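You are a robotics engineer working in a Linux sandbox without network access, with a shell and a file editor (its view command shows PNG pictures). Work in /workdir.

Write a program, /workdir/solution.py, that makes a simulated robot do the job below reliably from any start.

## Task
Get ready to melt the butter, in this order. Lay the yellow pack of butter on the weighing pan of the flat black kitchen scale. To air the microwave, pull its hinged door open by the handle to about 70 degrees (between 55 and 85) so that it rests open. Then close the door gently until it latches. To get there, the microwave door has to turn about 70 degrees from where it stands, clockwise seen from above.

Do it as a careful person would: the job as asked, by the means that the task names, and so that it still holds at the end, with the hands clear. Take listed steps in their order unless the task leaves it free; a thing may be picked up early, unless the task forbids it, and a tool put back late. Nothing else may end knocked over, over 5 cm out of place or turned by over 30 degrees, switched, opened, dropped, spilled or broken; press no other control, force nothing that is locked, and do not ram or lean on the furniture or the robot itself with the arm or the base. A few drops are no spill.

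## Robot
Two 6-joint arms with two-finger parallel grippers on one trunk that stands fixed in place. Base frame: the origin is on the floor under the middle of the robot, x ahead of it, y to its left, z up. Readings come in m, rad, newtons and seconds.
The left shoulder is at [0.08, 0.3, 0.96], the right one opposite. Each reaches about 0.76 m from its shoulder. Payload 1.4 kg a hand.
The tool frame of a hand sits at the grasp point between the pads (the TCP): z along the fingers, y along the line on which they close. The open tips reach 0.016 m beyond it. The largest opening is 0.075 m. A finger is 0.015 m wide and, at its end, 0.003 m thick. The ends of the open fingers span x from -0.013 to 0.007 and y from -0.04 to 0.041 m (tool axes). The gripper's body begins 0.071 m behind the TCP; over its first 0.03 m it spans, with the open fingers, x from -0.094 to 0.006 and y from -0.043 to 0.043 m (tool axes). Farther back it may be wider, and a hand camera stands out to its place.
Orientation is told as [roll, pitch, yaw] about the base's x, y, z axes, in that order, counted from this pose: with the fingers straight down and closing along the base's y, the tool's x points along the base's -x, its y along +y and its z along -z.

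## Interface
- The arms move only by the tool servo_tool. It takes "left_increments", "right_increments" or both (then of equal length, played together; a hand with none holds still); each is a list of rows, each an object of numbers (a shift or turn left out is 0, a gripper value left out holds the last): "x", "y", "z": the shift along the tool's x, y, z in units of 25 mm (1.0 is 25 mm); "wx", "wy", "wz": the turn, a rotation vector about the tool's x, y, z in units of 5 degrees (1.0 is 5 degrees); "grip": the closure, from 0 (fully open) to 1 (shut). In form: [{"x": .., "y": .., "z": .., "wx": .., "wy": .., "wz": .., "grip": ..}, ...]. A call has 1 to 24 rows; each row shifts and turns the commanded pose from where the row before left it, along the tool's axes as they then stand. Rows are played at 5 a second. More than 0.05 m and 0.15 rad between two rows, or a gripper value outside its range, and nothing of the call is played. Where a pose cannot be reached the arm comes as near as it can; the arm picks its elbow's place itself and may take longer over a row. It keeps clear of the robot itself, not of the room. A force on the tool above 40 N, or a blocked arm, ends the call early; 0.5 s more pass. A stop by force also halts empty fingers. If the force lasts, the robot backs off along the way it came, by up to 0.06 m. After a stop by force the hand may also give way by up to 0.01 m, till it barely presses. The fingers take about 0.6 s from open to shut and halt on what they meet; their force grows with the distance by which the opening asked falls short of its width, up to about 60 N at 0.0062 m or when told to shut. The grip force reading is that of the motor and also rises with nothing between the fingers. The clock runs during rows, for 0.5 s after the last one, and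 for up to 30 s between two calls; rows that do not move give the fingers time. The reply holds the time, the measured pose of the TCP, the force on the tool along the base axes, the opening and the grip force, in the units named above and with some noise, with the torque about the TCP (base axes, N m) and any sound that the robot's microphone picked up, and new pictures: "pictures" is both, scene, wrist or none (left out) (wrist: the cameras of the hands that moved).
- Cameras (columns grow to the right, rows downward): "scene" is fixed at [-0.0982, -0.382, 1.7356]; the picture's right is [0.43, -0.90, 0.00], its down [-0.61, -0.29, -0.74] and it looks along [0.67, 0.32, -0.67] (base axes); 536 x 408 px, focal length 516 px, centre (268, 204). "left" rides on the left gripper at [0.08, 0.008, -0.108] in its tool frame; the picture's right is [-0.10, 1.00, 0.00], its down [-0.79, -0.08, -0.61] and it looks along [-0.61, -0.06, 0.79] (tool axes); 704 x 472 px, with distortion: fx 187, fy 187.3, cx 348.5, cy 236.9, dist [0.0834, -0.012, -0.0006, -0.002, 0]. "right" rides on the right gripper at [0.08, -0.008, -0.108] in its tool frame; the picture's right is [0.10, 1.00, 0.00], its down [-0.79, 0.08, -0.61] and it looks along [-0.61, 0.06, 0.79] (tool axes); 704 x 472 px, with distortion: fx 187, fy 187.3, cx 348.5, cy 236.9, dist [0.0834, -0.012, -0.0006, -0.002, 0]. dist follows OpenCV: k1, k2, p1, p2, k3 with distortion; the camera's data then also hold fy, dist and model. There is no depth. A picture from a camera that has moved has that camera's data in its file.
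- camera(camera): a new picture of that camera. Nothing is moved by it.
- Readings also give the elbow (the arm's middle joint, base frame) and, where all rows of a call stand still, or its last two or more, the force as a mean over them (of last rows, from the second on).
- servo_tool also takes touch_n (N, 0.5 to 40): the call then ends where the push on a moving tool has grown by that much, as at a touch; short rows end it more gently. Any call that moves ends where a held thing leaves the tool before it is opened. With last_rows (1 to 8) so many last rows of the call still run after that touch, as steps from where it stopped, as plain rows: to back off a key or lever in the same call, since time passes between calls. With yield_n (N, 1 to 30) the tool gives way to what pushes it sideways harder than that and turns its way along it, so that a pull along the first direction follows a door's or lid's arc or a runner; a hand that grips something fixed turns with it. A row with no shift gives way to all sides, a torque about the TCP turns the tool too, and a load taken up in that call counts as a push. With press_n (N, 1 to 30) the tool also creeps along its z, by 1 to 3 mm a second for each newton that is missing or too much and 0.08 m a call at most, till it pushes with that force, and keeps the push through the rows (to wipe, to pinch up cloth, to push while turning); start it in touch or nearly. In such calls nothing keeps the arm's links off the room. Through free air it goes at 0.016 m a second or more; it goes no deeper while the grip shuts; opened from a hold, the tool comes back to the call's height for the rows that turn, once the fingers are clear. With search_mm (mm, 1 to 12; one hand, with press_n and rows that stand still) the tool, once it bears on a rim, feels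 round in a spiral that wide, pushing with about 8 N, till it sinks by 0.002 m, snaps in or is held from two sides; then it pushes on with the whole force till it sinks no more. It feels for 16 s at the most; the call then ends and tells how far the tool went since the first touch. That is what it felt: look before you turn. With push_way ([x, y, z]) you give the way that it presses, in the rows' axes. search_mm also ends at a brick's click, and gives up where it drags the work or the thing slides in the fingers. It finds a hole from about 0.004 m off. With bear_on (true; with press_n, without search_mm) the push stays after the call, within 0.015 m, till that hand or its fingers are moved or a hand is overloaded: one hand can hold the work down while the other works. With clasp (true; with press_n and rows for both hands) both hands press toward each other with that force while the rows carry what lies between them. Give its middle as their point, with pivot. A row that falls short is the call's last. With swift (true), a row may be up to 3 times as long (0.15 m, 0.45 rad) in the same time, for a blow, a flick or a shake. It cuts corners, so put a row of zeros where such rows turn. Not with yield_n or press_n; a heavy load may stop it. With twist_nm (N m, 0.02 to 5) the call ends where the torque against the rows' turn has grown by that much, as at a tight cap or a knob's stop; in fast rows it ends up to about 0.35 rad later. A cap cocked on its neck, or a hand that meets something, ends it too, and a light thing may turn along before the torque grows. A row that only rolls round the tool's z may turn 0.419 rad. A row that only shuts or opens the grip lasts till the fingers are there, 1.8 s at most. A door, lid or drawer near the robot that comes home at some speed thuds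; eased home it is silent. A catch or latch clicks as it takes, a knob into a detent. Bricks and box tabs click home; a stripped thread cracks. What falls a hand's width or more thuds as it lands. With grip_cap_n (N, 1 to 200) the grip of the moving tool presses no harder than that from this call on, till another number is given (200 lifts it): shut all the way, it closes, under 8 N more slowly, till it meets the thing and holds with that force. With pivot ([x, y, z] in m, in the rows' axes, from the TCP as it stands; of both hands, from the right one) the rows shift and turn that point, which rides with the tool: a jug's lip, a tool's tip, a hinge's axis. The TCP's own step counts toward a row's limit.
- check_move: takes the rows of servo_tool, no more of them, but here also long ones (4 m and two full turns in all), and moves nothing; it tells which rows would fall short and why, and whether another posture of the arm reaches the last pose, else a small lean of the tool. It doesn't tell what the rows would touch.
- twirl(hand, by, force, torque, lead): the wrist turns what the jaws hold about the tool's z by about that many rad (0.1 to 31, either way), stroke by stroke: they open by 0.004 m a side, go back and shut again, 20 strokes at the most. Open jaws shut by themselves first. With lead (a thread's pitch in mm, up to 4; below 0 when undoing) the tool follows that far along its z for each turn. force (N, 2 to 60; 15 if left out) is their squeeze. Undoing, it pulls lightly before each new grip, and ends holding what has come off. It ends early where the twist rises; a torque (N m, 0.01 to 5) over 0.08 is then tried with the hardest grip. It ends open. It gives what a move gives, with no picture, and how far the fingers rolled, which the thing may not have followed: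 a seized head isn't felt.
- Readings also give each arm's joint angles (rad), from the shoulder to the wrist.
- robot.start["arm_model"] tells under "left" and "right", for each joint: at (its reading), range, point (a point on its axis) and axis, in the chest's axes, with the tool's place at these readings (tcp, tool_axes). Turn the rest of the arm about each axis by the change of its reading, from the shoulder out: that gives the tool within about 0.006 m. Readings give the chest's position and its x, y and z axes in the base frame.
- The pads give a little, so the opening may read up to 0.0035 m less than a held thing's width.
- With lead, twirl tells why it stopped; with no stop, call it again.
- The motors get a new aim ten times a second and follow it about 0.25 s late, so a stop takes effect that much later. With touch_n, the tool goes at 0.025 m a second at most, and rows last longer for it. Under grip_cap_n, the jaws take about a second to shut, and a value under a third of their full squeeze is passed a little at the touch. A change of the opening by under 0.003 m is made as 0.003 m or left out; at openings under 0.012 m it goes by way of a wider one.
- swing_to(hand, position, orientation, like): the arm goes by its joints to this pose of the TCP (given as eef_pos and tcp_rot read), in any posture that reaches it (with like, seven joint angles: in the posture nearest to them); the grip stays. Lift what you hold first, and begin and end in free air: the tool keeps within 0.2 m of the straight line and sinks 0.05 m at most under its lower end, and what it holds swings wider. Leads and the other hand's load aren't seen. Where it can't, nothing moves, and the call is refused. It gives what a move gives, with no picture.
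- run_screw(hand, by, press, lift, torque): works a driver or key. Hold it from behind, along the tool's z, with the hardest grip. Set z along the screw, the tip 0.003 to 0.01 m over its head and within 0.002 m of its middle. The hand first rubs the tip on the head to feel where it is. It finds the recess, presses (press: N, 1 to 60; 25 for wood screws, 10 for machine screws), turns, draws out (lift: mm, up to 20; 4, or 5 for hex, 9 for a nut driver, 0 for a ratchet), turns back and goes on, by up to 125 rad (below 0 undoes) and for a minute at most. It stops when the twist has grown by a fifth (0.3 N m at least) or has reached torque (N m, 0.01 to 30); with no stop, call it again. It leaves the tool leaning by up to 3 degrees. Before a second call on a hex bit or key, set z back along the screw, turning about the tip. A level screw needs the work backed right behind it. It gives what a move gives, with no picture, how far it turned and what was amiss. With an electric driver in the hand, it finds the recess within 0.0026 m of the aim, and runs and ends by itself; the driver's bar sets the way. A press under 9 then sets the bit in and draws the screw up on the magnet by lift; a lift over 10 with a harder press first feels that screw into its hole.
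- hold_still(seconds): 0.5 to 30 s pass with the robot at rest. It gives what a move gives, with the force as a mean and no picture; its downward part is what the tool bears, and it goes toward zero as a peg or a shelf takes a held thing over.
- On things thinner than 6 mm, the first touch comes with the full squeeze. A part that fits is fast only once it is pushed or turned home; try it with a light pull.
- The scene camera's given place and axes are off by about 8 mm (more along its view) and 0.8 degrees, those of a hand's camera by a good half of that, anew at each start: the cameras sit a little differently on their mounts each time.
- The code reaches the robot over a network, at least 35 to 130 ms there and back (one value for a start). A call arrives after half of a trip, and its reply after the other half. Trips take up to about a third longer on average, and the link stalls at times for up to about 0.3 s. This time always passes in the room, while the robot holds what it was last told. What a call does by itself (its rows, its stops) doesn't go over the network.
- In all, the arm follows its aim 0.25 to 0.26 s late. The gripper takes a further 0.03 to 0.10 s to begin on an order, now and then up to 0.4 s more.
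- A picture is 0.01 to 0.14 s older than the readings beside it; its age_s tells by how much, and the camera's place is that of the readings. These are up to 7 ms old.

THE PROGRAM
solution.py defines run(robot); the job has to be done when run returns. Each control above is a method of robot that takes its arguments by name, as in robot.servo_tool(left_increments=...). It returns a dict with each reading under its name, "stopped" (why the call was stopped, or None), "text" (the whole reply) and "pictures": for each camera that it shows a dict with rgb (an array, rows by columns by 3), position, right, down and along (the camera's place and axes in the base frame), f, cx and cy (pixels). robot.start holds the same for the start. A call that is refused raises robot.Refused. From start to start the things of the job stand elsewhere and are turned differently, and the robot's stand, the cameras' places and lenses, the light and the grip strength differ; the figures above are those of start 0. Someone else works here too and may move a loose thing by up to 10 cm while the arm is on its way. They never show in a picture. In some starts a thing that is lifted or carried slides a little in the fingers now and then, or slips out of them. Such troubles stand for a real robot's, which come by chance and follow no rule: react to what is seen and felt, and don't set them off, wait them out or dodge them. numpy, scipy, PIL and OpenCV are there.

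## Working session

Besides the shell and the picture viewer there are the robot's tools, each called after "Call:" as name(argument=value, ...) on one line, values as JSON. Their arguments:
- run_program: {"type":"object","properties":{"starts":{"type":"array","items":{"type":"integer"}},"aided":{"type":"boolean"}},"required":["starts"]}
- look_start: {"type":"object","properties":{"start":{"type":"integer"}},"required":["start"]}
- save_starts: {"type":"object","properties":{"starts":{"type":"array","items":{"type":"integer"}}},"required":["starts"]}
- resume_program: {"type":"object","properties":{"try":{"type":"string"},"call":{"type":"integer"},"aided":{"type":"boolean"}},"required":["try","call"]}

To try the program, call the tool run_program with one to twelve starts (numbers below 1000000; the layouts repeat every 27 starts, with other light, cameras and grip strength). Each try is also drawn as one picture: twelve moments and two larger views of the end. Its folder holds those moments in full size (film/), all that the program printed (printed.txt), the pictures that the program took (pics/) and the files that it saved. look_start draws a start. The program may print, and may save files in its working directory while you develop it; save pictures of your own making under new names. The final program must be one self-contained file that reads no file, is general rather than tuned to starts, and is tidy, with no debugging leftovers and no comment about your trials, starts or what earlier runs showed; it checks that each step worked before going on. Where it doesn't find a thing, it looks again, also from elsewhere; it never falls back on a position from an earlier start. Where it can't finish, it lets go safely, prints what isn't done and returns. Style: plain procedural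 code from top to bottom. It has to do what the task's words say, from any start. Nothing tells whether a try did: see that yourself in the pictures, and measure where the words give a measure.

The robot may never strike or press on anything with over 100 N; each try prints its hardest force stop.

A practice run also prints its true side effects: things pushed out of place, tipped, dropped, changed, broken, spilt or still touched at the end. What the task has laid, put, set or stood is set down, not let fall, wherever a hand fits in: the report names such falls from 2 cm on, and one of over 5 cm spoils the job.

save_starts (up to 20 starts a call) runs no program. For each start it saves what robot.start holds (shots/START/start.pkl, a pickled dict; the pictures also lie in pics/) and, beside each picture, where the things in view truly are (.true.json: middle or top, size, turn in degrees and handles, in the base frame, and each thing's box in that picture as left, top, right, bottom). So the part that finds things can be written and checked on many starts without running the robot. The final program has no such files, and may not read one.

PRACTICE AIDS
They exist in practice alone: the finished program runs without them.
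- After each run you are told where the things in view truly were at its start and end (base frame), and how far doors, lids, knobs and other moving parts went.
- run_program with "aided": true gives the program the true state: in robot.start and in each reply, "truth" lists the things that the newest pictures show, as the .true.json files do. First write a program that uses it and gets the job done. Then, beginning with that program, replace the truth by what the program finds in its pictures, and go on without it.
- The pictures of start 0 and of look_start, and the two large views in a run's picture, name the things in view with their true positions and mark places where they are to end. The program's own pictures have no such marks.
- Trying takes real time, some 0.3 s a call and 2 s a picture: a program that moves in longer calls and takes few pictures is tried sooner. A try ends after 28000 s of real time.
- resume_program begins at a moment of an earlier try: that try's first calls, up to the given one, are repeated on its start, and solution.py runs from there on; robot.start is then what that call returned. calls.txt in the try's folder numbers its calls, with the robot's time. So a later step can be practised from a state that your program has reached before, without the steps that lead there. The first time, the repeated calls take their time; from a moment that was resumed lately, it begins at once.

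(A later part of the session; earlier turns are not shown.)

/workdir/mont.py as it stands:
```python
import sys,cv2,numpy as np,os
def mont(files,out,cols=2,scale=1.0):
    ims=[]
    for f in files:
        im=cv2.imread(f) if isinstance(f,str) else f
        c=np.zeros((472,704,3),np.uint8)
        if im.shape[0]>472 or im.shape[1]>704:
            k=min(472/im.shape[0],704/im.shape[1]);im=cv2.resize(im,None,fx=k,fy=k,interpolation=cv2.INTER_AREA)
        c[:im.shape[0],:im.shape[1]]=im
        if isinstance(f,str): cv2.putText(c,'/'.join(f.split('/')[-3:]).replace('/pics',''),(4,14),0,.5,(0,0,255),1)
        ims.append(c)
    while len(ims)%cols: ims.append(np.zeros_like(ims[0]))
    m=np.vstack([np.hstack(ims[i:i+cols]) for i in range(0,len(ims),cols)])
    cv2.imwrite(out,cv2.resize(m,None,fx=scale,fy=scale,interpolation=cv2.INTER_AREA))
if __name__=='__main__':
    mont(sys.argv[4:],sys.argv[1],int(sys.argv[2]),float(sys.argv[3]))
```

View /workdir/runs/009_start8/film.png

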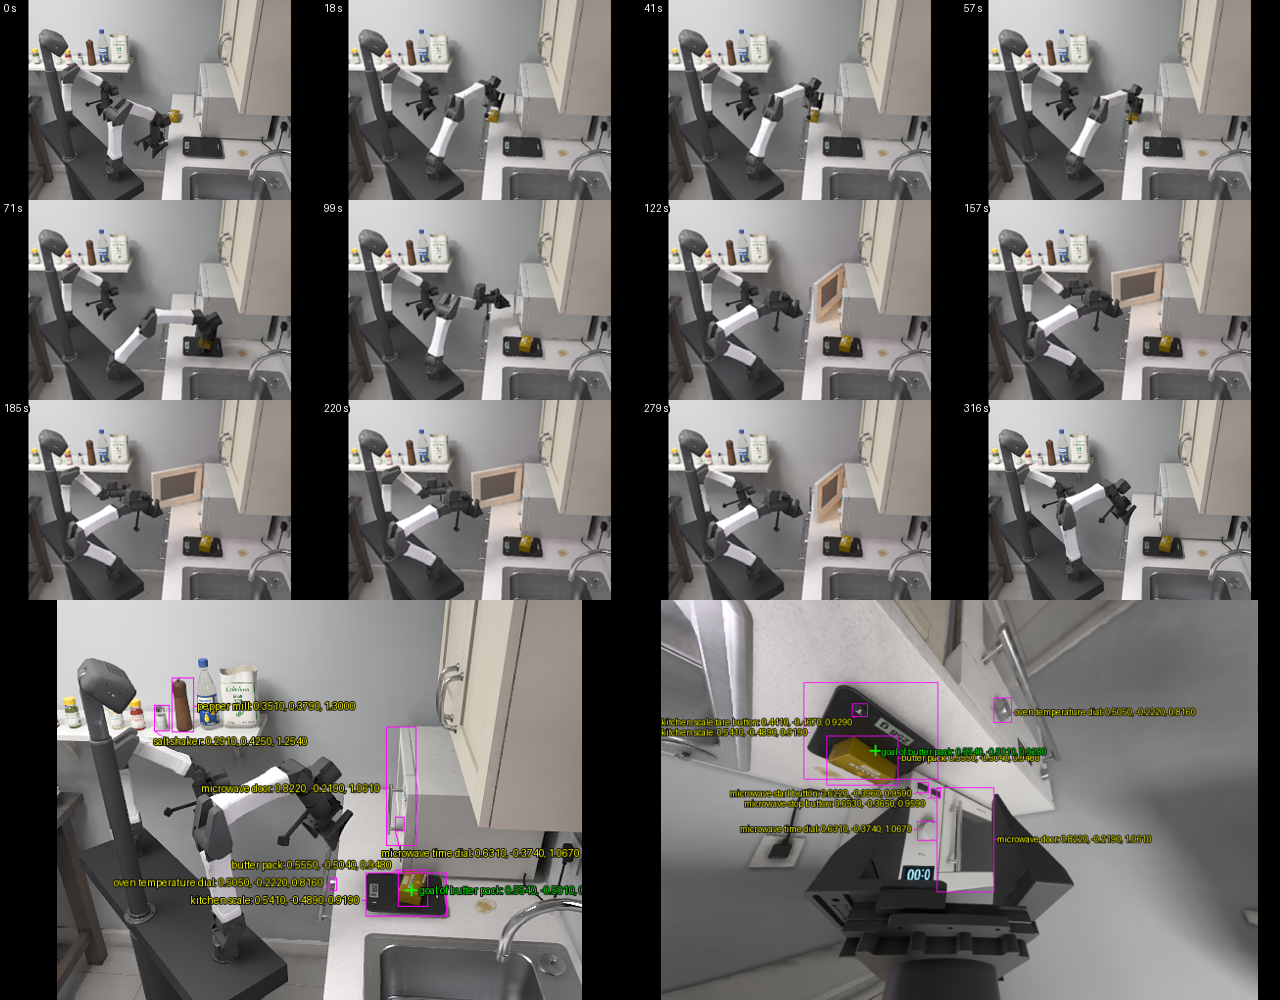

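```bash
cd /workdir; python replay.py runs/009_start8 > tmp/rep.txt; python mont.py tmp/m.png 2 0.6 tmp/ov_009_start8_079.png tmp/ov_009_start8_088.png tmp/ov_009_start8_114.png tmp/ov_009_start8_129.png; grep -v "ok 54/54" runs/009_start1/dbg.txt | cut -c1-200 | sed -n '1,200p'
```

```text
  #1 t0.8 right 1rows [ 0.1907 -0.5197  0.9985] F [-1.5, 2.7, -2.6] w 0.0749 0.0 
  #2 t4.5 right 16rows [ 0.3708 -0.3015  1.1415] F [0.0, -1.9, 1.0] w 0.0749 0.0 
  #3 fit right ok 50/54 chi 7 0.2s right err [ 0. -0.  0.] [ 0. -0.  0.] mount [-4.7 -0.3 -6.3] 
  #3 fit right ok 131/131 chi 8 0.8s microwave [ 0.9152 -0.0563  0.0009] -136.3 door -0.0 right err [ 6.7 -0.4  2.1] [-1.   2.2  5.4] mount [-4.5 -0.3 -6.3]
  #4 t8.6 right 9rows [ 0.3834 -0.3272  1.0951] F [-5.7, 1.1, -5.6] w 0.0749 0.1 
  #5 fit right ok 65/65 chi 2 0.3s microwave [ 0.9026 -0.0453  0.001 ] -134.9 door -0.0 right err [ 6.9  1.  -2.7] [-2.2  2.   4.9] mount [-4.6  0.1 -8.1]
  #5 fit right ok 62/69 chi 1 0.5s scale [ 0.4476 -0.5086  0.9112] -134.7 
  #5 fit right ok 64/64 chi 5 0.6s butter [ 0.4908 -0.355   0.9088] -57.0 tilt 0 
  #6 t18.5 right 12rows [ 0.4709 -0.3273  1.0169] F [3.4, -0.1, 1.4] w 0.0749 0.0 
  #7 fit right ok 42/52 chi 23 0.4s microwave [ 0.904  -0.0345  0.0024] -134.4 door -0.0 right err [3.3 3.5 9.6] [-1.7  1.6  3.8] mount [-4.6  0.2 -8.5]
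  #7 fit right ok 57/64 chi 6 0.2s butter [ 0.4946 -0.3533  0.9082] -56.9 tilt 0 
  #8 t21.4 right 4rows [ 0.4831 -0.3308  0.9857] F [1.3, 0.8, 2.6] w 0.0749 0.1 
  #9 t22.1 right 1rows [ 0.4822 -0.3319  0.9806] F [2.9, 1.6, 1.3] w 0.0749 0.1 
  #10 fit right ok 49/54 chi 0 0.2s right err [ 3.9 -0.5  8.5] [-1.3  1.9  3.8] mount [-4.7  0.3 -8.7] 
  #10 fit right ok 29/29 chi 3 0.4s microwave [ 0.9018 -0.0371  0.0016] -134.4 door -0.0 right err [4.3 1.1 7.3] [-1.2  1.8  3.5] mount [-4.7  0.3 -8.7]
  #10 fit right ok 56/64 chi 1 0.3s butter [ 0.4948 -0.3536  0.9082] -56.5 tilt 0 
  #11 t25.3 right 5rows [ 0.4928 -0.3528  0.9459] F [-3.1, 0.7, 0.8] w 0.0749 0.1 
  #12 t27.1 right 3rows [ 0.4926 -0.3529  0.9453] F [-2.7, 0.1, 0.4] w 0.0619 31.5 
  #13 t28.0 right 2rows [ 0.4869 -0.352   0.9502] F [-6.4, -0.8, -3.5] w 0.0619 31.5 
  #14 t28.9 right 2rows [ 0.4906 -0.3513  0.956 ] F [0.7, 0.8, -2.2] w 0.0619 31.9 
  #15 t29.7 right 1rows [ 0.4937 -0.3526  0.9574] F [2.2, 0.9, -2.8] w 0.0619 31.0 
  #16 t30.4 right 1rows [ 0.4931 -0.3528  0.9584] F [1.0, -0.1, -3.3] w 0.0619 31.1 
  #17 fit right ok 27/27 chi 0 0.5s microwave [ 0.9022 -0.0376  0.0014] -134.4 door -0.0 right err [4.5 1.7 6.2] [-1.1  2.1  3.4] mount [-4.7  0.3 -8.7]
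  #17 fit right ok 25/32 chi 0 0.5s butter [ 0.4946 -0.353   0.9213] -56.4 tilt 0 
  #17 fit right NO 28/51 chi 1 0.4s scale [ 0.4529 -0.5063  0.9121] -134.3 
  #18 fit scene ok 140/140 chi 4 0.3s microwave [ 0.9046 -0.0409  0.0012] -134.8 door -0.0 
  #18 fit scene ok 54/72 chi 0 0.2s scale [ 0.4498 -0.5061  0.9118] -135.0 
  #19 t38.7 right 23rows [ 0.4561 -0.5149  0.9947] F [-8.1, 2.9, -7.0] w 0.0619 31.0 
  #20 t39.6 right 2rows [ 0.46   -0.5172  0.9854] F [-7.1, 2.5, -5.5] w 0.0619 31.0 
  #21 fit right NO 0/0 chi 0 0.4s microwave [ 0.9046 -0.0408  0.0012] -134.8 door -0.0 right err [4.2 1.5 6.6] [-0.8  2.1  3.6] mount [-4.7  0.3 -8.7]
  #21 fit right ok 33/33 chi 0 0.3s butter [ 0.4612 -0.5174  0.9484] -59.9 tilt 1 
  #21 fit right ok 36/37 chi 2 0.2s scale [ 0.4467 -0.5097  0.911 ] -135.0 
  #22 t43.1 right 6rows [ 0.4623 -0.5201  0.9675] F [4.2, -1.1, 0.1] w 0.0619 31.5 
  #23 t43.9 right 1rows [ 0.4637 -0.5195  0.9649] F [-3.6, 1.0, -1.9] w 0.0619 31.3 
  #24 t45.2 right 3rows [ 0.4664 -0.5216  0.967 ] F [-0.3, 0.0, 1.2] w 0.0749 0.1 
  #25 t47.2 right 7rows [ 0.4477 -0.4861  1.0335] F [-1.3, -0.2, -3.1] w 0.0749 0.1 
  #26 fit right ok 53/54 chi 0 0.2s right err [3.9 2.1 6.4] [-0.8  2.5  3.7] mount [-4.7  0.3 -8.9] 
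  #26 fit right NO 7/11 chi 1 0.4s microwave [ 0.9045 -0.0412  0.0013] -134.8 door -0.0 right err [3.9 2.1 6.4] [-0.8  2.5  3.7] mount [-4.7  0.3 -8.9]
  #26 fit right ok 39/40 chi 1 0.2s scale [ 0.4478 -0.5076  0.9111] -134.8 
  #26 fit right ok 58/64 chi 0 0.2s butter [ 0.4652 -0.5198  0.9281] -60.8 tilt 0 
  #27 fit left ok 42/54 chi 4 0.2s left err [ 0. -0.  0.] [0. 0. 0.] mount [ 3.  -3.7 -3.7] 
  #27 fit left NO 0/0 chi 0 0.4s microwave [ 0.9045 -0.0413  0.0014] -134.8 door -0.0 left err [ 0. -0.  0.] [0. 0. 0.] mount [ 3.  -3.7 -3.7]
  #28 t55.7 right 17rows [ 0.5367 -0.2121  1.078 ] F [-6.5, -3.4, 0.3] w 0.0749 0.0 
  #29 t56.6 right 2rows [ 0.5394 -0.2108  1.0699] F [-2.6, -1.6, 1.6] w 0.0749 0.0 
  #30 fit right ok 48/54 chi 0 0.2s right err [3.4 1.5 6.5] [-0.8  2.5  3.7] mount [-4.7  0.3 -8.9] 
  #30 fit right ok 117/120 chi 5 0.4s microwave [ 0.9052 -0.0419  0.0015] -135.0 door -0.4 right err [2.3 2.9 6. ] [-1.9  2.1  3. ] mount [-4.7  0.3 -8.9]
  #31 t60.5 right 3rows [ 0.5397 -0.21    1.0701] F [-0.7, -1.9, 0.5] w 0.0346 0.0 
  #32 t62.3 right 6rows [ 0.5874 -0.2383  1.0717] F [-8.3, -2.6, -2.2] w 0.0346 0.0 
  #33 t63.0 right 1rows [ 0.5897 -0.2387  1.067 ] F [-4.8, -2.1, 0.3] w 0.0346 0.0 
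  #34 fit right ok 111/113 chi 6 0.4s microwave [ 0.9055 -0.0423  0.0016] -135.0 door -0.3 right err [5.6 4.6 4.4] [-2.1  1.7  2.8] mount [-4.7  0.3 -8.9]
  #35 t65.3 right 3rows [ 0.5898 -0.2387  1.0671] F [-4.4, -1.2, -0.6] w 0.0346 0.1 
  #36 t66.9 right 5rows [ 0.6266 -0.2638  1.073 ] F [-6.5, -1.2, -0.1] w 0.0346 0.1 
  #37 t68.8 right 3rows [ 0.6283 -0.2618  1.0738] F [-1.9, 0.1, -0.5] w 0.0114 40.3 
  #38 t73.4 right 20rows [ 0.5672 -0.146   1.0724] F [1.4, -2.6, -0.8] w 0.011 39.6 
  #39 t76.3 right 12rows [ 0.5587 -0.1142  1.0725] F [-0.8, -3.8, 0.1] w 0.011 39.6 
  #40 t77.7 right 3rows [ 0.5558 -0.1087  1.0722] F [-2.1, -2.0, 0.3] w 0.0342 0.0 
  #41 t80.0 right 9rows [ 0.4798 -0.063   1.0649] F [3.2, 3.3, 0.4] w 0.0342 0.1 
  #42 t81.8 right 3rows [ 0.4803 -0.0632  1.0646] F [0.4, -0.1, -0.3] w 0.0749 0.2 
  #43 fit right ok 116/124 chi 9 0.4s microwave [ 0.9054 -0.0421  0.0017] -135.0 door 27.0 right err [-0.2  3.6  6.9] [-2.   0.4  2.3] mount [-4.7  0.4 -9. ]
  #44 t86.1 right 12rows [ 0.3609 -0.3074  1.1402] F [-0.9, 1.0, -3.7] w 0.0749 0.1 
  #45 t95.4 left 24rows [ 0.474  -0.0673  1.0329] F [0.8, -0.1, 3.6] w 0.0749 0.1 
  #46 t96.2 left 1rows [ 0.4738 -0.0686  1.0265] F [0.0, 0.7, 3.1] w 0.0749 0.1 
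  #47 fit left ok 39/54 chi 0 0.2s left err [ 0. -0. -0.] [ 0. -0. -0.] mount [ 2.9 -3.6 -4. ] 
  #47 fit left ok 113/114 chi 2 0.4s microwave [ 0.9061 -0.0427  0.0016] -135.1 door 26.9 left err [-0.6 -2.1 -4.8] [ 1.1 -0.5  1.4] mount [ 3.  -3.6 -4.1]
  #48 t98.9 left 3rows [ 0.4741 -0.0688  1.0268] F [-0.5, -0.2, 1.1] w 0.0338 0.0 
  #49 t100.8 left 7rows [ 0.5258 -0.0942  1.023 ] F [-6.6, 6.0, 1.1] w 0.0338 0.1 
  #50 t101.6 left 1rows [ 0.5295 -0.096   1.0257] F [-6.2, 5.0, -0.6] w 0.0338 0.1 
  #51 fit left ok 119/119 chi 3 0.4s microwave [ 0.9058 -0.0422  0.0016] -135.0 door 27.1 left err [-0.5 -3.9 -5.5] [ 1.3 -0.3  1.5] mount [ 3.  -3.6 -4.1]
  #52 t103.9 left 3rows [ 0.5299 -0.0958  1.026 ] F [-4.5, 3.5, -0.1] w 0.0338 0.0 
  #53 t105.4 left 5rows [ 0.5692 -0.1106  1.0256] F [-7.5, 7.7, 0.1] w 0.0338 0.1 
  #54 t107.6 left 3rows [ 0.5688 -0.1126  1.0267] F [-3.0, 2.2, 0.9] w 0.0118 40.5 
  #55 t112.9 left 24rows [0.5782 0.0516 1.0245] F [0.2, -2.0, -0.1] w 0.0118 39.3 
  #56 t113.9 left 2rows [0.5826 0.0639 1.0243] F [-1.7, -1.6, 0.3] w 0.0118 39.6 
  #57 t117.0 left 13rows [0.5947 0.0977 1.0245] F [12.1, -6.4, 0.0] w 0.0114 38.8 
  #58 t118.4 left 3rows [0.5944 0.1039 1.0189] F [4.5, -1.5, -1.4] w 0.0334 0.1 
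  #59 t120.9 left 10rows [0.5129 0.143  1.0207] F [3.2, -0.8, -0.4] w 0.0334 0.0 
  #60 t122.3 left 3rows [0.5127 0.1433 1.0204] F [1.6, -1.6, -0.6] w 0.0749 0.0 
  #61 fit left ok 92/129 chi 1 0.4s microwave [ 0.906  -0.0425  0.0016] -135.1 door 62.5 left err [-3.3 -4.  -6.9] [ 1.7 -0.3  1.3] mount [ 3.  -3.5 -4. ]
  #63 fit left ok 90/128 chi 0 0.4s microwave [ 0.9059 -0.0424  0.0016] -135.1 door 62.5 left err [-3.5 -3.5 -6.9] [ 1.7 -0.3  1.3] mount [ 3.  -3.5 -4. ]
  #64 t132.7 left 3rows [0.5044 0.1429 1.023 ] F [3.2, -2.0, -0.3] w 0.0749 0.1 
  #65 fit left ok 94/129 chi 0 0.5s microwave [ 0.9058 -0.0423  0.0016] -135.0 door 62.5 left err [-3.3 -3.3 -6.1] [ 1.8 -0.3  1.3] mount [ 3.  -3.5 -3.9]
  #66 t136.4 left 3rows [0.5039 0.1433 1.0249] F [2.1, -1.8, -1.2] w 0.0338 0.1 
  #67 t138.1 left 6rows [0.5505 0.1207 1.0272] F [-4.5, 2.0, -0.5] w 0.0338 0.1 
  #68 t138.9 left 1rows [0.5537 0.1188 1.0244] F [-2.7, 2.6, 1.2] w 0.0338 0.1 
  #69 fit left ok 97/119 chi 1 0.4s microwave [ 0.9059 -0.0424  0.0016] -135.1 door 62.3 left err [-3.1 -1.2 -4.9] [ 1.8 -0.3  1.3] mount [ 3.  -3.5 -3.9]
  #70 t141.2 left 3rows [0.5539 0.1187 1.0239] F [-3.1, 2.6, -0.7] w 0.0338 0.1 
  #71 t142.7 left 5rows [0.5899 0.0972 1.0242] F [-3.8, 1.0, 2.5] w 0.0338 0.1 
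  #72 t144.9 left 3rows [0.5896 0.0966 1.0234] F [-3.7, 1.5, 0.1] w 0.0118 40.2 
  #73 t150.2 left 24rows [ 0.5633 -0.0756  1.0252] F [-8.1, 5.5, 0.1] w 0.0118 35.0 
  #74 t151.1 left 2rows [ 0.5645 -0.0901  1.0254] F [-7.8, 5.2, 0.3] w 0.0118 35.8 
  #75 t153.7 left 10rows [ 0.57   -0.1165  1.0261] F [-6.6, 4.7, 0.8] w 0.0118 35.6 
  #76 t155.5 left 3rows [ 0.5693 -0.1171  1.0265] F [-0.6, 0.6, 0.5] w 0.0338 0.0 
  #77 t158.0 left 10rows [ 0.4945 -0.0768  1.0132] F [6.7, -5.1, -1.3] w 0.0338 0.1 
  #78 t159.4 left 3rows [ 0.4938 -0.076   1.0135] F [3.2, -2.1, -1.2] w 0.0745 0.1 
  #79 fit left ok 47/54 chi 0 0.2s left err [-3.1 -1.2 -4.9] [ 1.7 -0.3  1.3] mount [ 3.  -3.5 -4. ] 
  #79 fit left ok 105/106 chi 2 0.4s microwave [ 0.9059 -0.0425  0.0016] -135.1 door 26.8 left err [ 0.2  0.1 -5.3] [ 1.4 -0.2  1.5] mount [ 3.  -3.5 -4. ]
  #80 t164.9 left 18rows [0.2834 0.218  0.8804] F [0.1, -0.6, -0.5] w 0.0745 0.1 
  #81 t165.7 left 1rows [0.2814 0.2196 0.875 ] F [-0.3, 0.1, 1.1] w 0.0745 0.0 
  #82 t169.9 right 12rows [ 0.4647 -0.0718  1.0644] F [-5.0, -5.8, -1.1] w 0.0749 0.0 
  #83 fit right ok 133/135 chi 1 0.5s microwave [ 0.906  -0.0426  0.0016] -135.1 door 26.2 right err [3.6 2.2 8.2] [-2.   0.2  2.2] mount [-4.8  0.4 -9.1]
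  #84 t173.9 right 3rows [ 0.465  -0.0705  1.0648] F [-1.2, -2.8, -0.5] w 0.0338 0.0 
  #85 t175.7 right 6rows [ 0.5129 -0.0951  1.0721] F [-3.9, -2.2, -0.2] w 0.0338 0.0 
  #86 t176.4 right 1rows [ 0.5158 -0.0963  1.0707] F [-3.6, -2.3, -0.1] w 0.0338 0.1 
  #87 fit right ok 117/117 chi 3 0.5s microwave [ 0.9061 -0.0428  0.0016] -135.1 door 26.4 right err [5.9 3.6 6.8] [-2.1  0.2  2.1] mount [-4.8  0.4 -9.1]
  #88 t178.9 right 3rows [ 0.5159 -0.0963  1.0708] F [-3.5, -3.1, -0.1] w 0.0338 0.0 
  #89 t180.5 right 5rows [ 0.5569 -0.1155  1.0734] F [-3.6, -2.6, -1.0] w 0.0338 0.1 
  #90 t182.4 right 3rows [ 0.5581 -0.1156  1.0708] F [-1.0, -0.8, 0.3] w 0.0118 36.8 
  #91 t186.6 right 18rows [ 0.6113 -0.237   1.0715] F [-7.5, -1.5, -1.7] w 0.0114 35.0 
  #92 t189.5 right 12rows [ 0.6297 -0.263   1.0718] F [-6.1, -1.0, -1.8] w 0.0114 34.5  heard: click
  #93 t190.8 right 3rows [ 0.6297 -0.2673  1.0734] F [-4.2, -2.0, 0.4] w 0.0346 0.0 
  #94 t193.2 right 9rows [ 0.555  -0.2288  1.0674] F [4.7, 2.1, 0.3] w 0.0346 0.0 
  #95 t194.7 right 3rows [ 0.5551 -0.2286  1.0674] F [3.6, 0.5, -0.5] w 0.0745 0.0 
  #96 fit right ok 48/54 chi 0 0.2s right err [5.9 3.6 7. ] [-2.1  0.2  2.1] mount [-4.8  0.4 -9.2] 
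  #96 fit right ok 113/116 chi 2 0.4s microwave [ 0.906  -0.0427  0.0016] -135.1 door -0.2 right err [8.  2.  7.3] [-1.9  0.8  2.5] mount [-4.8  0.4 -9.2]
  #97 t199.1 right 12rows [ 0.3778 -0.3295  1.1014] F [-4.6, 1.3, -5.5] w 0.0745 0.1 
  #98 t199.8 right 1rows [ 0.3836 -0.3319  1.1001] F [-0.2, 0.3, -1.1] w 0.0745 0.0 
  #99 fit right ok 43/60 chi 2 0.4s microwave [ 0.9052 -0.0421  0.0018] -135.0 door -0.1 right err [ 7.1 -0.4  6.9] [-1.9  0.7  2.9] mount [-4.8  0.4 -9.2]
  #99 fit right ok 54/64 chi 3 0.3s scale [ 0.4544 -0.5086  0.9117] -133.4 
  #99 fit right ok 64/64 chi 2 0.3s butter [ 0.4713 -0.5202  0.9287] -59.1 tilt 0 
```

View /workdir/tmp/m.png

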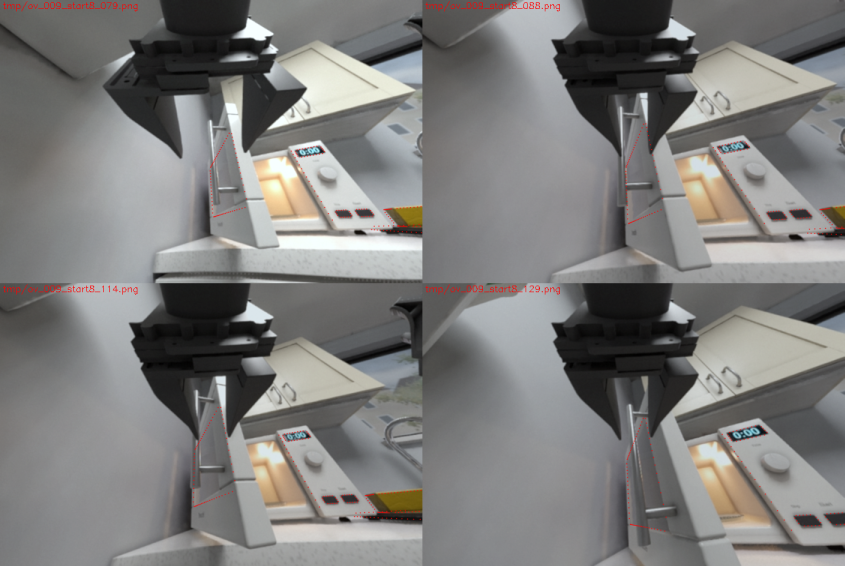

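```bash
cd /workdir; cat > t21.py <<'E'
import cv2,sys,numpy as np
ims=[]
for f in sys.argv[1:]:
    im=cv2.imread(f)
    ims.append(im[200:940,560:1060])
cv2.imwrite('tmp/m.png',np.hstack(ims))
E
python replay.py runs/009_start1 > tmp/rep1.txt; python t21.py tmp/ov_009_start8_079.png tmp/ov_009_start8_088.png tmp/ov_009_start1_061.png tmp/ov_009_start1_069.png; grep -v "ok 54/54" runs/009_start11/dbg.txt | cut -c1-200 | sed -n '1,200p'
```

```text
  #1 t1.8 right 6rows [ 0.3048 -0.3003  0.9948] F [0.0, -0.8, -2.6] w 0.0749 0.0 
  #2 t5.6 right 16rows [ 0.3678 -0.3016  1.1487] F [1.9, 2.2, 2.6] w 0.0749 0.0 
  #3 fit right ok 129/129 chi 6 0.7s microwave [ 1.0925  0.05   -0.0002] -136.0 door -0.0 right err [-1.7 -0.7 -1.8] [0.3 0.2 0.5] mount [-0.3  3.2  1.8]
  #4 t9.8 right 9rows [ 0.3794 -0.3264  1.0854] F [-2.2, 1.2, -3.7] w 0.0749 0.0 
  #5 fit right ok 50/52 chi 0 0.6s microwave [ 1.0902  0.0547 -0.0002] -135.6 door -0.0 right err [-1.9 -1.2 -1.6] [-0.1  0.2  0.5] mount [-0.4  3.3  1.8]
  #5 fit right ok 66/66 chi 17 0.7s scale [ 0.6194 -0.4173  0.91  ] -135.4 
  #5 fit right ok 64/64 chi 3 1.0s butter [ 0.543  -0.2577  0.9093] -143.9 tilt 0 
  #6 t17.3 right 9rows [ 0.5077 -0.28    1.0064] F [-5.3, 0.5, -3.1] w 0.0749 0.0 
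  #7 t18.1 right 1rows [ 0.5121 -0.2736  1.0096] F [0.0, -1.1, 0.4] w 0.0749 0.1 
  #8 fit right ok 48/48 chi 1 0.4s microwave [ 1.0856  0.0511 -0.0006] -135.5 door 0.0 right err [ 4.1 -6.1 -5.3] [0.  0.4 0.6] mount [-0.4  3.2  1.8]
  #8 fit right ok 57/64 chi 0 0.3s butter [ 0.5442 -0.2553  0.9091] -143.5 tilt 0 
  #9 t21.3 right 5rows [ 0.5296 -0.2579  0.9819] F [-0.9, -0.4, 2.9] w 0.0749 0.1 
  #10 t22.2 right 2rows [ 0.5298 -0.2584  0.9727] F [0.1, -0.1, 1.2] w 0.0749 0.0 
  #11 fit right ok 26/26 chi 0 0.4s microwave [ 1.0853  0.0518 -0.0004] -135.5 door -0.0 right err [ 4.3 -4.8 -5.8] [0.1 0.3 0.6] mount [-0.4  3.3  1.8]
  #11 fit right ok 57/64 chi 0 0.3s butter [ 0.5439 -0.2557  0.9093] -143.5 tilt 0 
  #12 t25.5 right 5rows [ 0.5478 -0.2477  0.9372] F [-0.5, -1.4, 2.8] w 0.0749 0.0 
  #13 t27.2 right 3rows [ 0.5473 -0.2473  0.9364] F [1.9, -0.4, 3.9] w 0.0619 30.2 
  #14 t28.2 right 2rows [ 0.5424 -0.2478  0.9385] F [-5.1, 0.9, -1.9] w 0.0619 30.7 
  #15 t29.2 right 2rows [ 0.5423 -0.2486  0.9446] F [-1.5, -0.9, -3.0] w 0.0619 30.5 
  #16 t30.2 right 2rows [ 0.5476 -0.249   0.948 ] F [4.1, 0.3, -2.6] w 0.0619 31.2 
  #17 t30.9 right 1rows [ 0.548  -0.2477  0.9524] F [5.4, 0.4, -1.4] w 0.0619 30.4 
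  #18 fit right ok 23/23 chi 1 0.4s microwave [ 1.0854  0.0514 -0.0003] -135.5 door -0.0 right err [ 5.2 -4.7 -4.4] [0.2 0.5 0.7] mount [-0.4  3.3  1.8]
  #18 fit right ok 30/34 chi 0 0.3s butter [ 0.5449 -0.2559  0.9244] -143.9 tilt 0 
  #18 fit right ok 34/42 chi 0 0.5s scale [ 0.6179 -0.4146  0.9103] -135.3 
  #19 t38.5 right 21rows [ 0.6347 -0.4123  0.9842] F [-14.8, 4.9, -7.6] w 0.0619 30.5 
  #20 t39.4 right 2rows [ 0.64   -0.4205  0.9777] F [-5.9, 2.3, -4.1] w 0.0619 30.4 
  #21 fit right NO 0/0 chi 0 0.4s microwave [ 1.085   0.0526 -0.0005] -135.4 door -0.0 right err [ 5.7 -4.1 -4.2] [0.2 0.5 0.6] mount [-0.4  3.3  1.8]
  #21 fit right ok 36/36 chi 1 0.3s butter [ 0.6342 -0.427   0.9476] -165.2 tilt 3 
  #21 fit right ok 44/44 chi 1 0.3s scale [ 0.6169 -0.4148  0.9109] -135.2 
  #22 t43.0 right 6rows [ 0.6375 -0.4272  0.9686] F [0.7, -0.7, -2.5] w 0.0619 30.3 
  #23 t44.0 right 2rows [ 0.6392 -0.4198  0.9717] F [10.2, -4.1, -1.9] w 0.0619 30.5 
  #24 t44.8 right 1rows [ 0.6392 -0.421   0.9778] F [1.1, -0.3, -3.8] w 0.0619 31.0 
  #25 fit right ok 39/40 chi 1 0.3s microwave [ 1.085   0.0524 -0.0002] -135.5 door -0.0 right err [ 5.3 -4.7 -2.7] [0.1 0.7 0.7] mount [-0.4  3.3  1.8]
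  #25 fit right ok 36/36 chi 0 0.3s butter [ 0.6313 -0.4266  0.9464] 179.7 tilt 0 
  #25 fit right ok 39/39 chi 1 0.2s scale [ 0.6168 -0.4127  0.9112] -135.5 
  #26 t48.1 right 5rows [ 0.6392 -0.4222  0.9675] F [6.8, -2.1, 0.8] w 0.0619 30.8 
  #27 t49.2 right 3rows [ 0.6388 -0.4222  0.96  ] F [4.4, -1.7, -1.9] w 0.0619 30.7 
  #28 t50.6 right 3rows [ 0.6443 -0.4237  0.9686] F [2.5, 0.3, -0.5] w 0.0749 0.0 
  #29 t52.9 right 8rows [ 0.6043 -0.4232  1.0444] F [-6.4, 2.3, -5.0] w 0.0749 0.1 
  #30 fit right ok 28/31 chi 0 0.4s microwave [ 1.0851  0.0524 -0.0002] -135.5 door 0.0 right err [ 5.  -4.2 -2.5] [-0.   0.6  0.9] mount [-0.4  3.3  1.8]
  #30 fit right ok 40/40 chi 1 0.2s scale [ 0.616  -0.4129  0.9104] -135.4 
  #30 fit right ok 57/64 chi 1 0.3s butter [ 0.631  -0.427   0.9272] -179.9 tilt 0 
  #31 fit left ok 44/54 chi 7 0.2s left err [-0.  0. -0.] [ 0. -0. -0.] mount [-1.8  0.6  7.7] 
  #31 fit left ok 17/27 chi 5 0.4s microwave [1.0855 0.0547 0.0002] -135.3 door 0.0 left err [ 1.5 -0.8 -0.7] [ 1.7 -1.5  5.1] mount [-1.6  0.6  7.7]
  #32 t60.0 right 12rows [ 0.7047 -0.1737  1.0618] F [-6.8, -1.4, -0.6] w 0.0749 0.1 
  #33 t60.9 right 2rows [ 0.7077 -0.1697  1.0559] F [-5.8, -0.8, 1.5] w 0.0749 0.1 
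  #34 fit right ok 52/54 chi 0 0.2s right err [ 3.9 -4.3 -3.6] [-0.1  0.5  0.7] mount [-0.4  3.3  1.8] 
  #34 fit right ok 90/95 chi 3 0.3s microwave [ 1.0842  0.0608 -0.0002] -134.7 door -0.0 right err [ 0.1 -5.5 -2.1] [-0.5  0.6  0. ] mount [-0.5  3.3  1.8]
  #35 t64.9 right 3rows [ 0.7078 -0.1693  1.0593] F [-3.6, -0.7, 1.0] w 0.0338 0.0 
  #36 t66.6 right 6rows [ 0.7622 -0.158   1.0614] F [-11.9, -2.4, -0.4] w 0.0338 0.1 
  #37 t67.5 right 1rows [ 0.7627 -0.1589  1.0577] F [-6.9, -1.6, 0.9] w 0.0338 0.1 
  #38 fit right ok 76/76 chi 4 0.4s microwave [ 1.0849  0.0597 -0.0002] -134.8 door -0.1 right err [ 0.4 -2.9 -2. ] [-0.6  0.7  0. ] mount [-0.5  3.3  1.8]
  #39 t69.9 right 3rows [ 0.7628 -0.159   1.0578] F [-7.1, -0.7, -0.7] w 0.0338 0.0 
  #40 t71.5 right 5rows [ 0.8066 -0.1573  1.0665] F [-9.3, -1.9, -0.8] w 0.0338 0.1 
  #41 t73.2 right 3rows [ 0.8076 -0.157   1.0659] F [-9.1, -0.7, 0.1] w 0.0118 41.6 
  #42 t77.8 right 20rows [ 0.7457 -0.044   1.0654] F [-10.0, -6.7, 0.4] w 0.0118 42.5 
  #43 t80.8 right 12rows [ 0.7364 -0.0113  1.0666] F [0.7, -0.1, -0.5] w 0.0118 41.5 
  #44 t82.1 right 3rows [ 0.7358 -0.0083  1.0661] F [-1.9, -1.4, 0.7] w 0.0338 0.2 
  #45 t84.7 right 10rows [ 0.6503 -0.0146  1.0374] F [6.5, 3.8, -1.8] w 0.0338 0.1 
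  #46 t86.5 right 3rows [ 0.6506 -0.0151  1.0357] F [-0.5, -0.3, -0.6] w 0.0749 0.0 
  #47 fit right ok 100/106 chi 1 0.4s microwave [ 1.085   0.0593 -0.0002] -134.9 door 26.0 right err [ 1.  -5.2 -2.9] [-0.4  0.5 -0.1] mount [-0.5  3.3  1.8]
  #48 t92.0 right 18rows [ 0.3678 -0.2929  1.1411] F [0.5, 1.5, -1.3] w 0.0749 0.1 
  #49 t92.8 right 1rows [ 0.3725 -0.2947  1.1415] F [-1.5, 0.7, -4.0] w 0.0749 0.0 
  #50 t100.6 left 18rows [0.6639 0.0443 1.0141] F [-6.9, 2.2, 1.7] w 0.0749 0.1 
  #51 t101.3 left 1rows [0.6638 0.0375 1.0117] F [-8.2, 2.4, 1.7] w 0.0749 0.1 
  #52 fit left NO 30/54 chi 0 0.2s left err [ 1.5 -0.8 -0.7] [ 1.7 -1.5  4.8] mount [-1.6  0.6  7.7] 
  #52 fit left ok 80/115 chi 20 0.4s microwave [1.0832 0.0583 0.0002] -134.9 door 28.4 left err [19.2  9.9 -0.7] [ 1.3 -0.9  4.2] mount [-1.7  0.6  7.5]
  #53 t104.1 left 3rows [0.6635 0.0358 1.0138] F [-3.9, 0.8, 0.3] w 0.0342 0.1 
  #54 t105.8 left 5rows [0.6969 0.0152 1.0412] F [-11.3, 5.2, 0.5] w 0.0342 0.0 
  #55 fit left NO 69/119 chi 2 0.3s microwave [1.0832 0.0583 0.0002] -134.9 door 28.4 left err [19.2  9.9 -0.7] [ 1.3 -0.9  4.2] mount [-1.7  0.6  7.5]
  #56 fit left NO 69/121 chi 2 0.4s microwave [1.0832 0.0583 0.0002] -134.9 door 28.4 left err [19.2  9.9 -0.7] [ 1.3 -0.9  4.2] mount [-1.7  0.6  7.5]
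  #57 fit scene ok 128/128 chi 5 0.4s microwave [1.0839 0.0576 0.0001] -135.0 door 25.9 
  #58 t109.8 left 3rows [0.6968 0.015  1.0416] F [-5.3, 3.8, 0.3] w 0.0342 0.0 
  #59 t111.5 left 6rows [ 0.7379 -0.0263  1.0461] F [-11.9, 5.9, -0.7] w 0.0342 0.1 
  #60 t113.3 left 3rows [ 0.742  -0.0202  1.0463] F [-6.3, 3.8, -0.3] w 0.0118 40.7 
  #61 t118.7 left 24rows [0.74   0.1303 1.0436] F [-3.3, -2.1, 0.4] w 0.0114 39.5 
  #62 t121.4 left 10rows [0.7618 0.1979 1.0423] F [-14.6, 0.5, -0.4] w 0.0114 39.7 
  #63 t125.2 left 16rows [0.7819 0.2352 1.0427] F [-14.8, -0.8, 0.2] w 0.0114 38.9 
  #64 t126.5 left 3rows [0.7833 0.2373 1.04  ] F [-4.2, -0.2, -1.5] w 0.0342 0.1 
  #65 t128.9 left 9rows [0.7099 0.2856 1.0164] F [9.8, 2.2, -1.5] w 0.0342 0.1 
  #66 t130.7 left 3rows [0.71   0.2851 1.0149] F [-1.2, -0.4, -0.8] w 0.0749 0.0 
  #67 fit left NO 24/54 chi 0 0.3s left err [19.4 10.  -0. ] [ 1.4 -0.9  4.2] mount [-1.7  0.6  7.5] 
  #67 fit left ok 93/136 chi 23 0.6s microwave [ 1.0835  0.0577 -0.0002] -135.0 door 74.3 left err [18.4 -3.2 10.2] [ 0.3 -1.3  2.8] mount [-1.7  0.6  7.5]
  #69 fit left NO 24/54 chi 0 0.2s left err [18.4 -3.2 10.2] [ 0.3 -1.3  2.8] mount [-1.7  0.6  7.5] 
  #69 fit left ok 95/136 chi 1 0.3s microwave [ 1.0835  0.0577 -0.0003] -135.0 door 74.2 left err [17.3 -4.  10.5] [ 0.2 -0.9  2.7] mount [-1.7  0.6  7.5]
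  #70 t140.7 left 3rows [0.6994 0.3259 1.0252] F [9.5, 2.3, -2.8] w 0.0749 0.1 
  #71 fit left NO 28/54 chi 0 0.2s left err [17.3 -4.  10.5] [ 0.2 -0.9  2.7] mount [-1.7  0.6  7.5] 
  #71 fit left ok 84/135 chi 4 0.4s microwave [ 1.0834  0.058  -0.0004] -135.0 door 73.5 left err [14.3 -3.2 11.2] [ 0.  -0.2  2.2] mount [-1.7  0.6  7.5]
  #72 t144.6 left 3rows [0.6993 0.3261 1.0272] F [4.9, 1.2, -1.4] w 0.0334 0.1 
  #73 t146.4 left 6rows [0.7382 0.2974 1.0463] F [-10.5, -1.8, 0.2] w 0.0334 0.0 
  #74 t147.5 left 3rows [0.7438 0.2955 1.0288] F [-7.0, -1.0, 0.5] w 0.0334 0.1 
  #75 fit left ok 61/72 chi 2 0.6s microwave [ 1.0834  0.058  -0.0005] -135.0 door 73.5 left err [12.9 -3.  12. ] [-0.   0.4  2.1] mount [-1.7  0.6  7.5]
  #76 fit left ok 72/72 chi 1 0.4s microwave [ 1.0834  0.058  -0.0005] -135.0 door 73.5 left err [11.8 -2.4 12.1] [-0.1  0.8  2. ] mount [-1.7  0.6  7.4]
  #77 fit scene ok 93/135 chi 0 0.4s microwave [ 1.0834  0.0581 -0.0005] -135.0 door 73.1 
  #78 t151.8 left 3rows [0.7438 0.2953 1.0289] F [-5.8, -0.7, 1.0] w 0.0334 0.1 
  #79 t153.5 left 5rows [0.7779 0.269  1.0349] F [-15.9, -1.7, 0.7] w 0.0334 0.1 
  #80 t155.3 left 3rows [0.7784 0.2691 1.0332] F [-8.5, -0.5, 0.3] w 0.0 39.3 
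  #81 t157.0 left 3rows [0.7784 0.2696 1.0337] F [-1.3, -0.2, 0.0] w 0.0338 0.1 
  #82 t159.4 left 9rows [0.7067 0.3154 1.0042] F [10.7, 2.0, -3.4] w 0.0338 0.1 
  #83 t161.2 left 3rows [0.7065 0.3146 1.0024] F [1.2, 0.3, -0.4] w 0.0749 0.0 
  #84 fit left NO 23/54 chi 0 0.2s left err [11.8 -2.5 12. ] [-0.1  0.8  2. ] mount [-1.7  0.6  7.4] 
  #84 fit left ok 92/128 chi 1 0.5s microwave [ 1.0834  0.058  -0.0005] -135.0 door 73.5 left err [10.4 -2.7 10.6] [-0.1  1.1  1.8] mount [-1.7  0.6  7.4]
  #85 t165.4 left 3rows [0.7021 0.3243 1.0239] F [-3.2, -1.1, -1.3] w 0.0749 0.0 
  #86 t166.2 left 1rows [0.7045 0.3252 1.0309] F [-5.8, -1.6, 0.5] w 0.0749 0.0 
  #87 t167.2 left 2rows [0.704  0.3254 1.0221] F [3.9, 0.1, -0.4] w 0.0749 0.0 
  #88 fit left NO 30/54 chi 1 0.2s left err [10.4 -2.7 10.6] [-0.1  1.1  1.8] mount [-1.7  0.6  7.4] 
  #88 fit left ok 92/120 chi 3 0.4s microwave [ 1.0835  0.0579 -0.0006] -135.0 door 73.1 left err [ 5.2 -2.6 10.8] [-0.1  1.2  2. ] mount [-1.7  0.6  7.4]
  #89 t171.0 left 3rows [0.7037 0.3259 1.02  ] F [0.9, -0.9, 0.9] w 0.0334 0.1 
  #90 t172.8 left 6rows [0.744  0.2933 1.0201] F [-14.0, -2.0, 2.0] w 0.0334 0.1 
  #91 t173.6 left 1rows [0.7488 0.2922 1.0198] F [-13.0, -1.1, 0.6] w 0.0334 0.0 
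  #92 fit left ok 87/110 chi 2 0.4s microwave [ 1.0836  0.0578 -0.0006] -135.0 door 72.5 left err [ 4.1 -1.4 11.5] [-0.1  1.6  2.2] mount [-1.7  0.6  7.4]
  #93 t176.0 left 3rows [0.7488 0.2921 1.0201] F [-7.8, -0.6, -0.2] w 0.0334 0.0 
  #94 t177.6 left 5rows [0.7824 0.263  1.0273] F [-16.4, -1.3, -0.1] w 0.0334 0.1 
  #95 t180.0 left 3rows [0.7833 0.2628 1.0263] F [-4.2, 0.8, 0.9] w 0.0 38.5 
  #96 t181.4 left 3rows [0.7836 0.2629 1.026 ] F [-2.1, -0.5, 0.7] w 0.0338 0.1 
  #97 t183.8 left 9rows [0.7129 0.3113 0.9979] F [7.8, 1.6, -1.8] w 0.0338 0.1 
  #98 t186.0 left 3rows [0.7132 0.3105 0.9962] F [-2.3, -0.8, 0.4] w 0.0749 0.0 
  #99 fit left NO 15/54 chi 0 0.2s left err [ 4.1 -1.4 11.5] [-0.1  1.6  2.2] mount [-1.7  0.6  7.4] 
  #99 fit left ok 88/122 chi 0 0.4s microwave [ 1.0836  0.0578 -0.0006] -135.0 door 72.2 left err [ 3.1 -1.8 10.7] [-0.1  1.7  2.2] mount [-1.7  0.6  7.4]
  #100 t190.1 left 3rows [0.7037 0.3164 1.036 ] F [5.1, 0.6, -1.4] w 0.0749 0.1 
  #101 fit left NO 27/54 chi 0 0.2s left err [ 3.1 -1.8 10.7] [-0.1  1.7  2.2] mount [-1.7  0.6  7.4] 
  #101 fit left ok 129/134 chi 15 0.4s microwave [ 1.0835  0.0579 -0.0006] -135.0 door 67.9 left err [ 9.  -1.1 12.6] [0.1 1.3 1.6] mount [-1.7  0.6  7.4]
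  #102 t193.4 left 3rows [0.7024 0.3163 1.0358] F [3.3, 0.3, -0.7] w 0.0346 0.0 
  #103 t195.4 left 7rows [0.7256 0.2641 1.0586] F [-7.7, -0.4, -0.3] w 0.0346 0.0 
  #104 t196.4 left 2rows [0.7332 0.2638 1.0438] F [-9.8, -1.1, 0.0] w 0.0346 0.1 
  #105 fit left ok 119/121 chi 2 0.4s microwave [ 1.0835  0.0578 -0.0006] -135.0 door 67.7 left err [ 9.8  0.3 11.9] [-0.   1.4  1.9] mount [-1.7  0.6  7.4]
  #106 t198.8 left 3rows [0.7333 0.2638 1.044 ] F [-6.3, -0.5, 0.5] w 0.0346 0.1 
  #107 t200.4 left 5rows [0.7672 0.2331 1.0527] F [-10.4, -0.6, -0.2] w 0.0346 0.0 
  #108 t202.1 left 3rows [0.7682 0.2331 1.0533] F [-8.2, 0.7, -0.1] w 0.0118 32.4 
  #109 t207.7 left 24rows [0.7268 0.0753 1.0552] F [-5.9, 3.2, 0.5] w 0.0118 32.8 
  #110 t209.5 left 6rows [0.7298 0.0265 1.0556] F [-10.4, 5.0, 0.2] w 0.0118 32.6 
  #111 t212.4 left 12rows [ 0.7332 -0.0001  1.0563] F [-8.1, 2.6, 0.5] w 0.0118 32.7 
  #112 t213.6 left 3rows [ 0.7331 -0.0019  1.0563] F [0.4, 2.0, -0.1] w 0.0118 32.8 
  #113 t215.0 left 3rows [ 0.7279 -0.0117  1.0532] F [-5.9, 3.0, 1.4] w 0.0338 0.1 
  #114 t217.3 left 9rows [0.6566 0.0347 1.0169] F [6.7, -3.2, -0.9] w 0.0338 0.0 
  #115 t218.7 left 3rows [0.6556 0.0349 1.019 ] F [4.7, -2.0, -1.7] w 0.0749 0.0 
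  #116 fit left NO 24/54 chi 0 0.2s left err [ 9.8  0.3 11.9] [-0.   1.4  1.9] mount [-1.7  0.6  7.4] 
  #116 fit left ok 112/114 chi 8 0.4s microwave [ 1.0833  0.0582 -0.0006] -135.0 door 29.3 left err [13.  -4.4  8. ] [-0.2  2.   2.8] mount [-1.7  0.6  7.4]
  #117 t224.5 left 19rows [0.2943 0.2191 0.8924] F [4.0, -1.7, -0.3] w 0.0749 0.1 
  #118 t230.1 right 18rows [ 0.6328 -0.0096  1.0494] F [-7.5, -5.2, 1.1] w 0.0749 0.1 
  #119 t230.8 right 1rows [ 0.6372 -0.0057  1.0518] F [-5.3, -4.4, 0.0] w 0.0749 0.0 
  #120 fit right ok 85/85 chi 0 0.4s microwave [ 1.0833  0.0583 -0.0006] -135.0 door 29.1 right err [ 1.  -5.8 -3.8] [-0.1  0.3 -0.2] mount [-0.4  3.3  1.8]
  #121 t234.2 right 3rows [ 0.6374 -0.0057  1.0526] F [-3.2, -2.6, -0.4] w 0.035 0.0 
  #122 t235.9 right 6rows [0.6886 0.0023 1.0634] F [-8.4, -4.5, -0.2] w 0.035 0.0 
  #123 t236.7 right 1rows [ 0.6913 -0.0007  1.0634] F [-0.8, -0.1, 0.9] w 0.035 0.0 
  #124 t237.4 right 1rows [ 0.6908 -0.0001  1.0585] F [6.9, 3.8, 0.9] w 0.035 0.0 
  #125 fit right ok 72/74 chi 1 0.4s microwave [ 1.0834  0.0581 -0.0006] -135.0 door 28.7 right err [ 2.1 -5.2 -3.4] [-0.2  0.3 -0.5] mount [-0.4  3.3  1.8]
  #126 t239.8 right 3rows [ 0.6911 -0.0005  1.0574] F [1.4, 0.3, 1.2] w 0.035 0.1 
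  #127 t241.5 right 5rows [ 0.7316 -0.0004  1.0621] F [-15.7, -7.4, -1.3] w 0.035 0.0 
  #128 t242.3 right 1rows [0.7351 0.0026 1.0661] F [-8.7, -4.9, -1.3] w 0.035 0.0 
  #129 t244.8 right 3rows [0.7355 0.0033 1.0653] F [-4.4, -1.6, 0.0] w 0.0118 33.3 
  #130 t249.5 right 21rows [ 0.7907 -0.133   1.0648] F [-0.3, -0.1, 0.4] w 0.0118 33.6 
  #131 t252.5 right 12rows [ 0.8087 -0.1574  1.0643] F [-15.8, -1.8, 0.2] w 0.0118 33.7  heard: click
  #132 t254.3 right 3rows [ 0.8084 -0.1567  1.0649] F [-0.8, 0.5, 0.1] w 0.0338 0.0 
  #133 t256.9 right 10rows [ 0.7255 -0.1748  1.0385] F [7.2, 0.8, -0.2] w 0.0338 0.0 
  #134 t259.1 right 3rows [ 0.7258 -0.1752  1.0371] F [0.3, -0.4, 0.0] w 0.0745 0.1 
  #135 fit right ok 51/54 chi 0 0.2s right err [ 2.  -5.2 -3.4] [-0.2  0.3 -0.5] mount [-0.4  3.3  1.8] 
  #135 fit right ok 119/119 chi 1 0.3s microwave [ 1.0833  0.0582 -0.0006] -135.0 door -0.0 right err [ 1.  -4.8 -4.7] [-0.2  0.5 -0.1] mount [-0.4  3.3  1.8]
  #136 t264.6 right 18rows [ 0.3797 -0.3211  1.0827] F [0.7, 0.3, -0.7] w 0.0745 0.0 
  #137 t265.4 right 1rows [ 0.3811 -0.3244  1.0915] F [-2.7, 1.3, -3.3] w 0.0745 0.1 
  #138 t266.1 right 1rows [ 0.3832 -0.325   1.0861] F [1.1, 0.9, 0.3] w 0.0745 0.0 
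  #139 fit right ok 47/49 chi 0 0.5s microwave [ 1.083   0.0583 -0.0006] -135.0 door 0.0 right err [ 0.6 -4.6 -5.2] [-0.3  0.4 -0. ] mount [-0.4  3.4  1.8]
  #139 fit right ok 64/64 chi 1 0.3s scale [ 0.6191 -0.4147  0.9108] -135.0 
  #139 fit right ok 41/41 chi 0 0.3s butter [ 0.6337 -0.4279  0.9273] -179.2 tilt 0 
```

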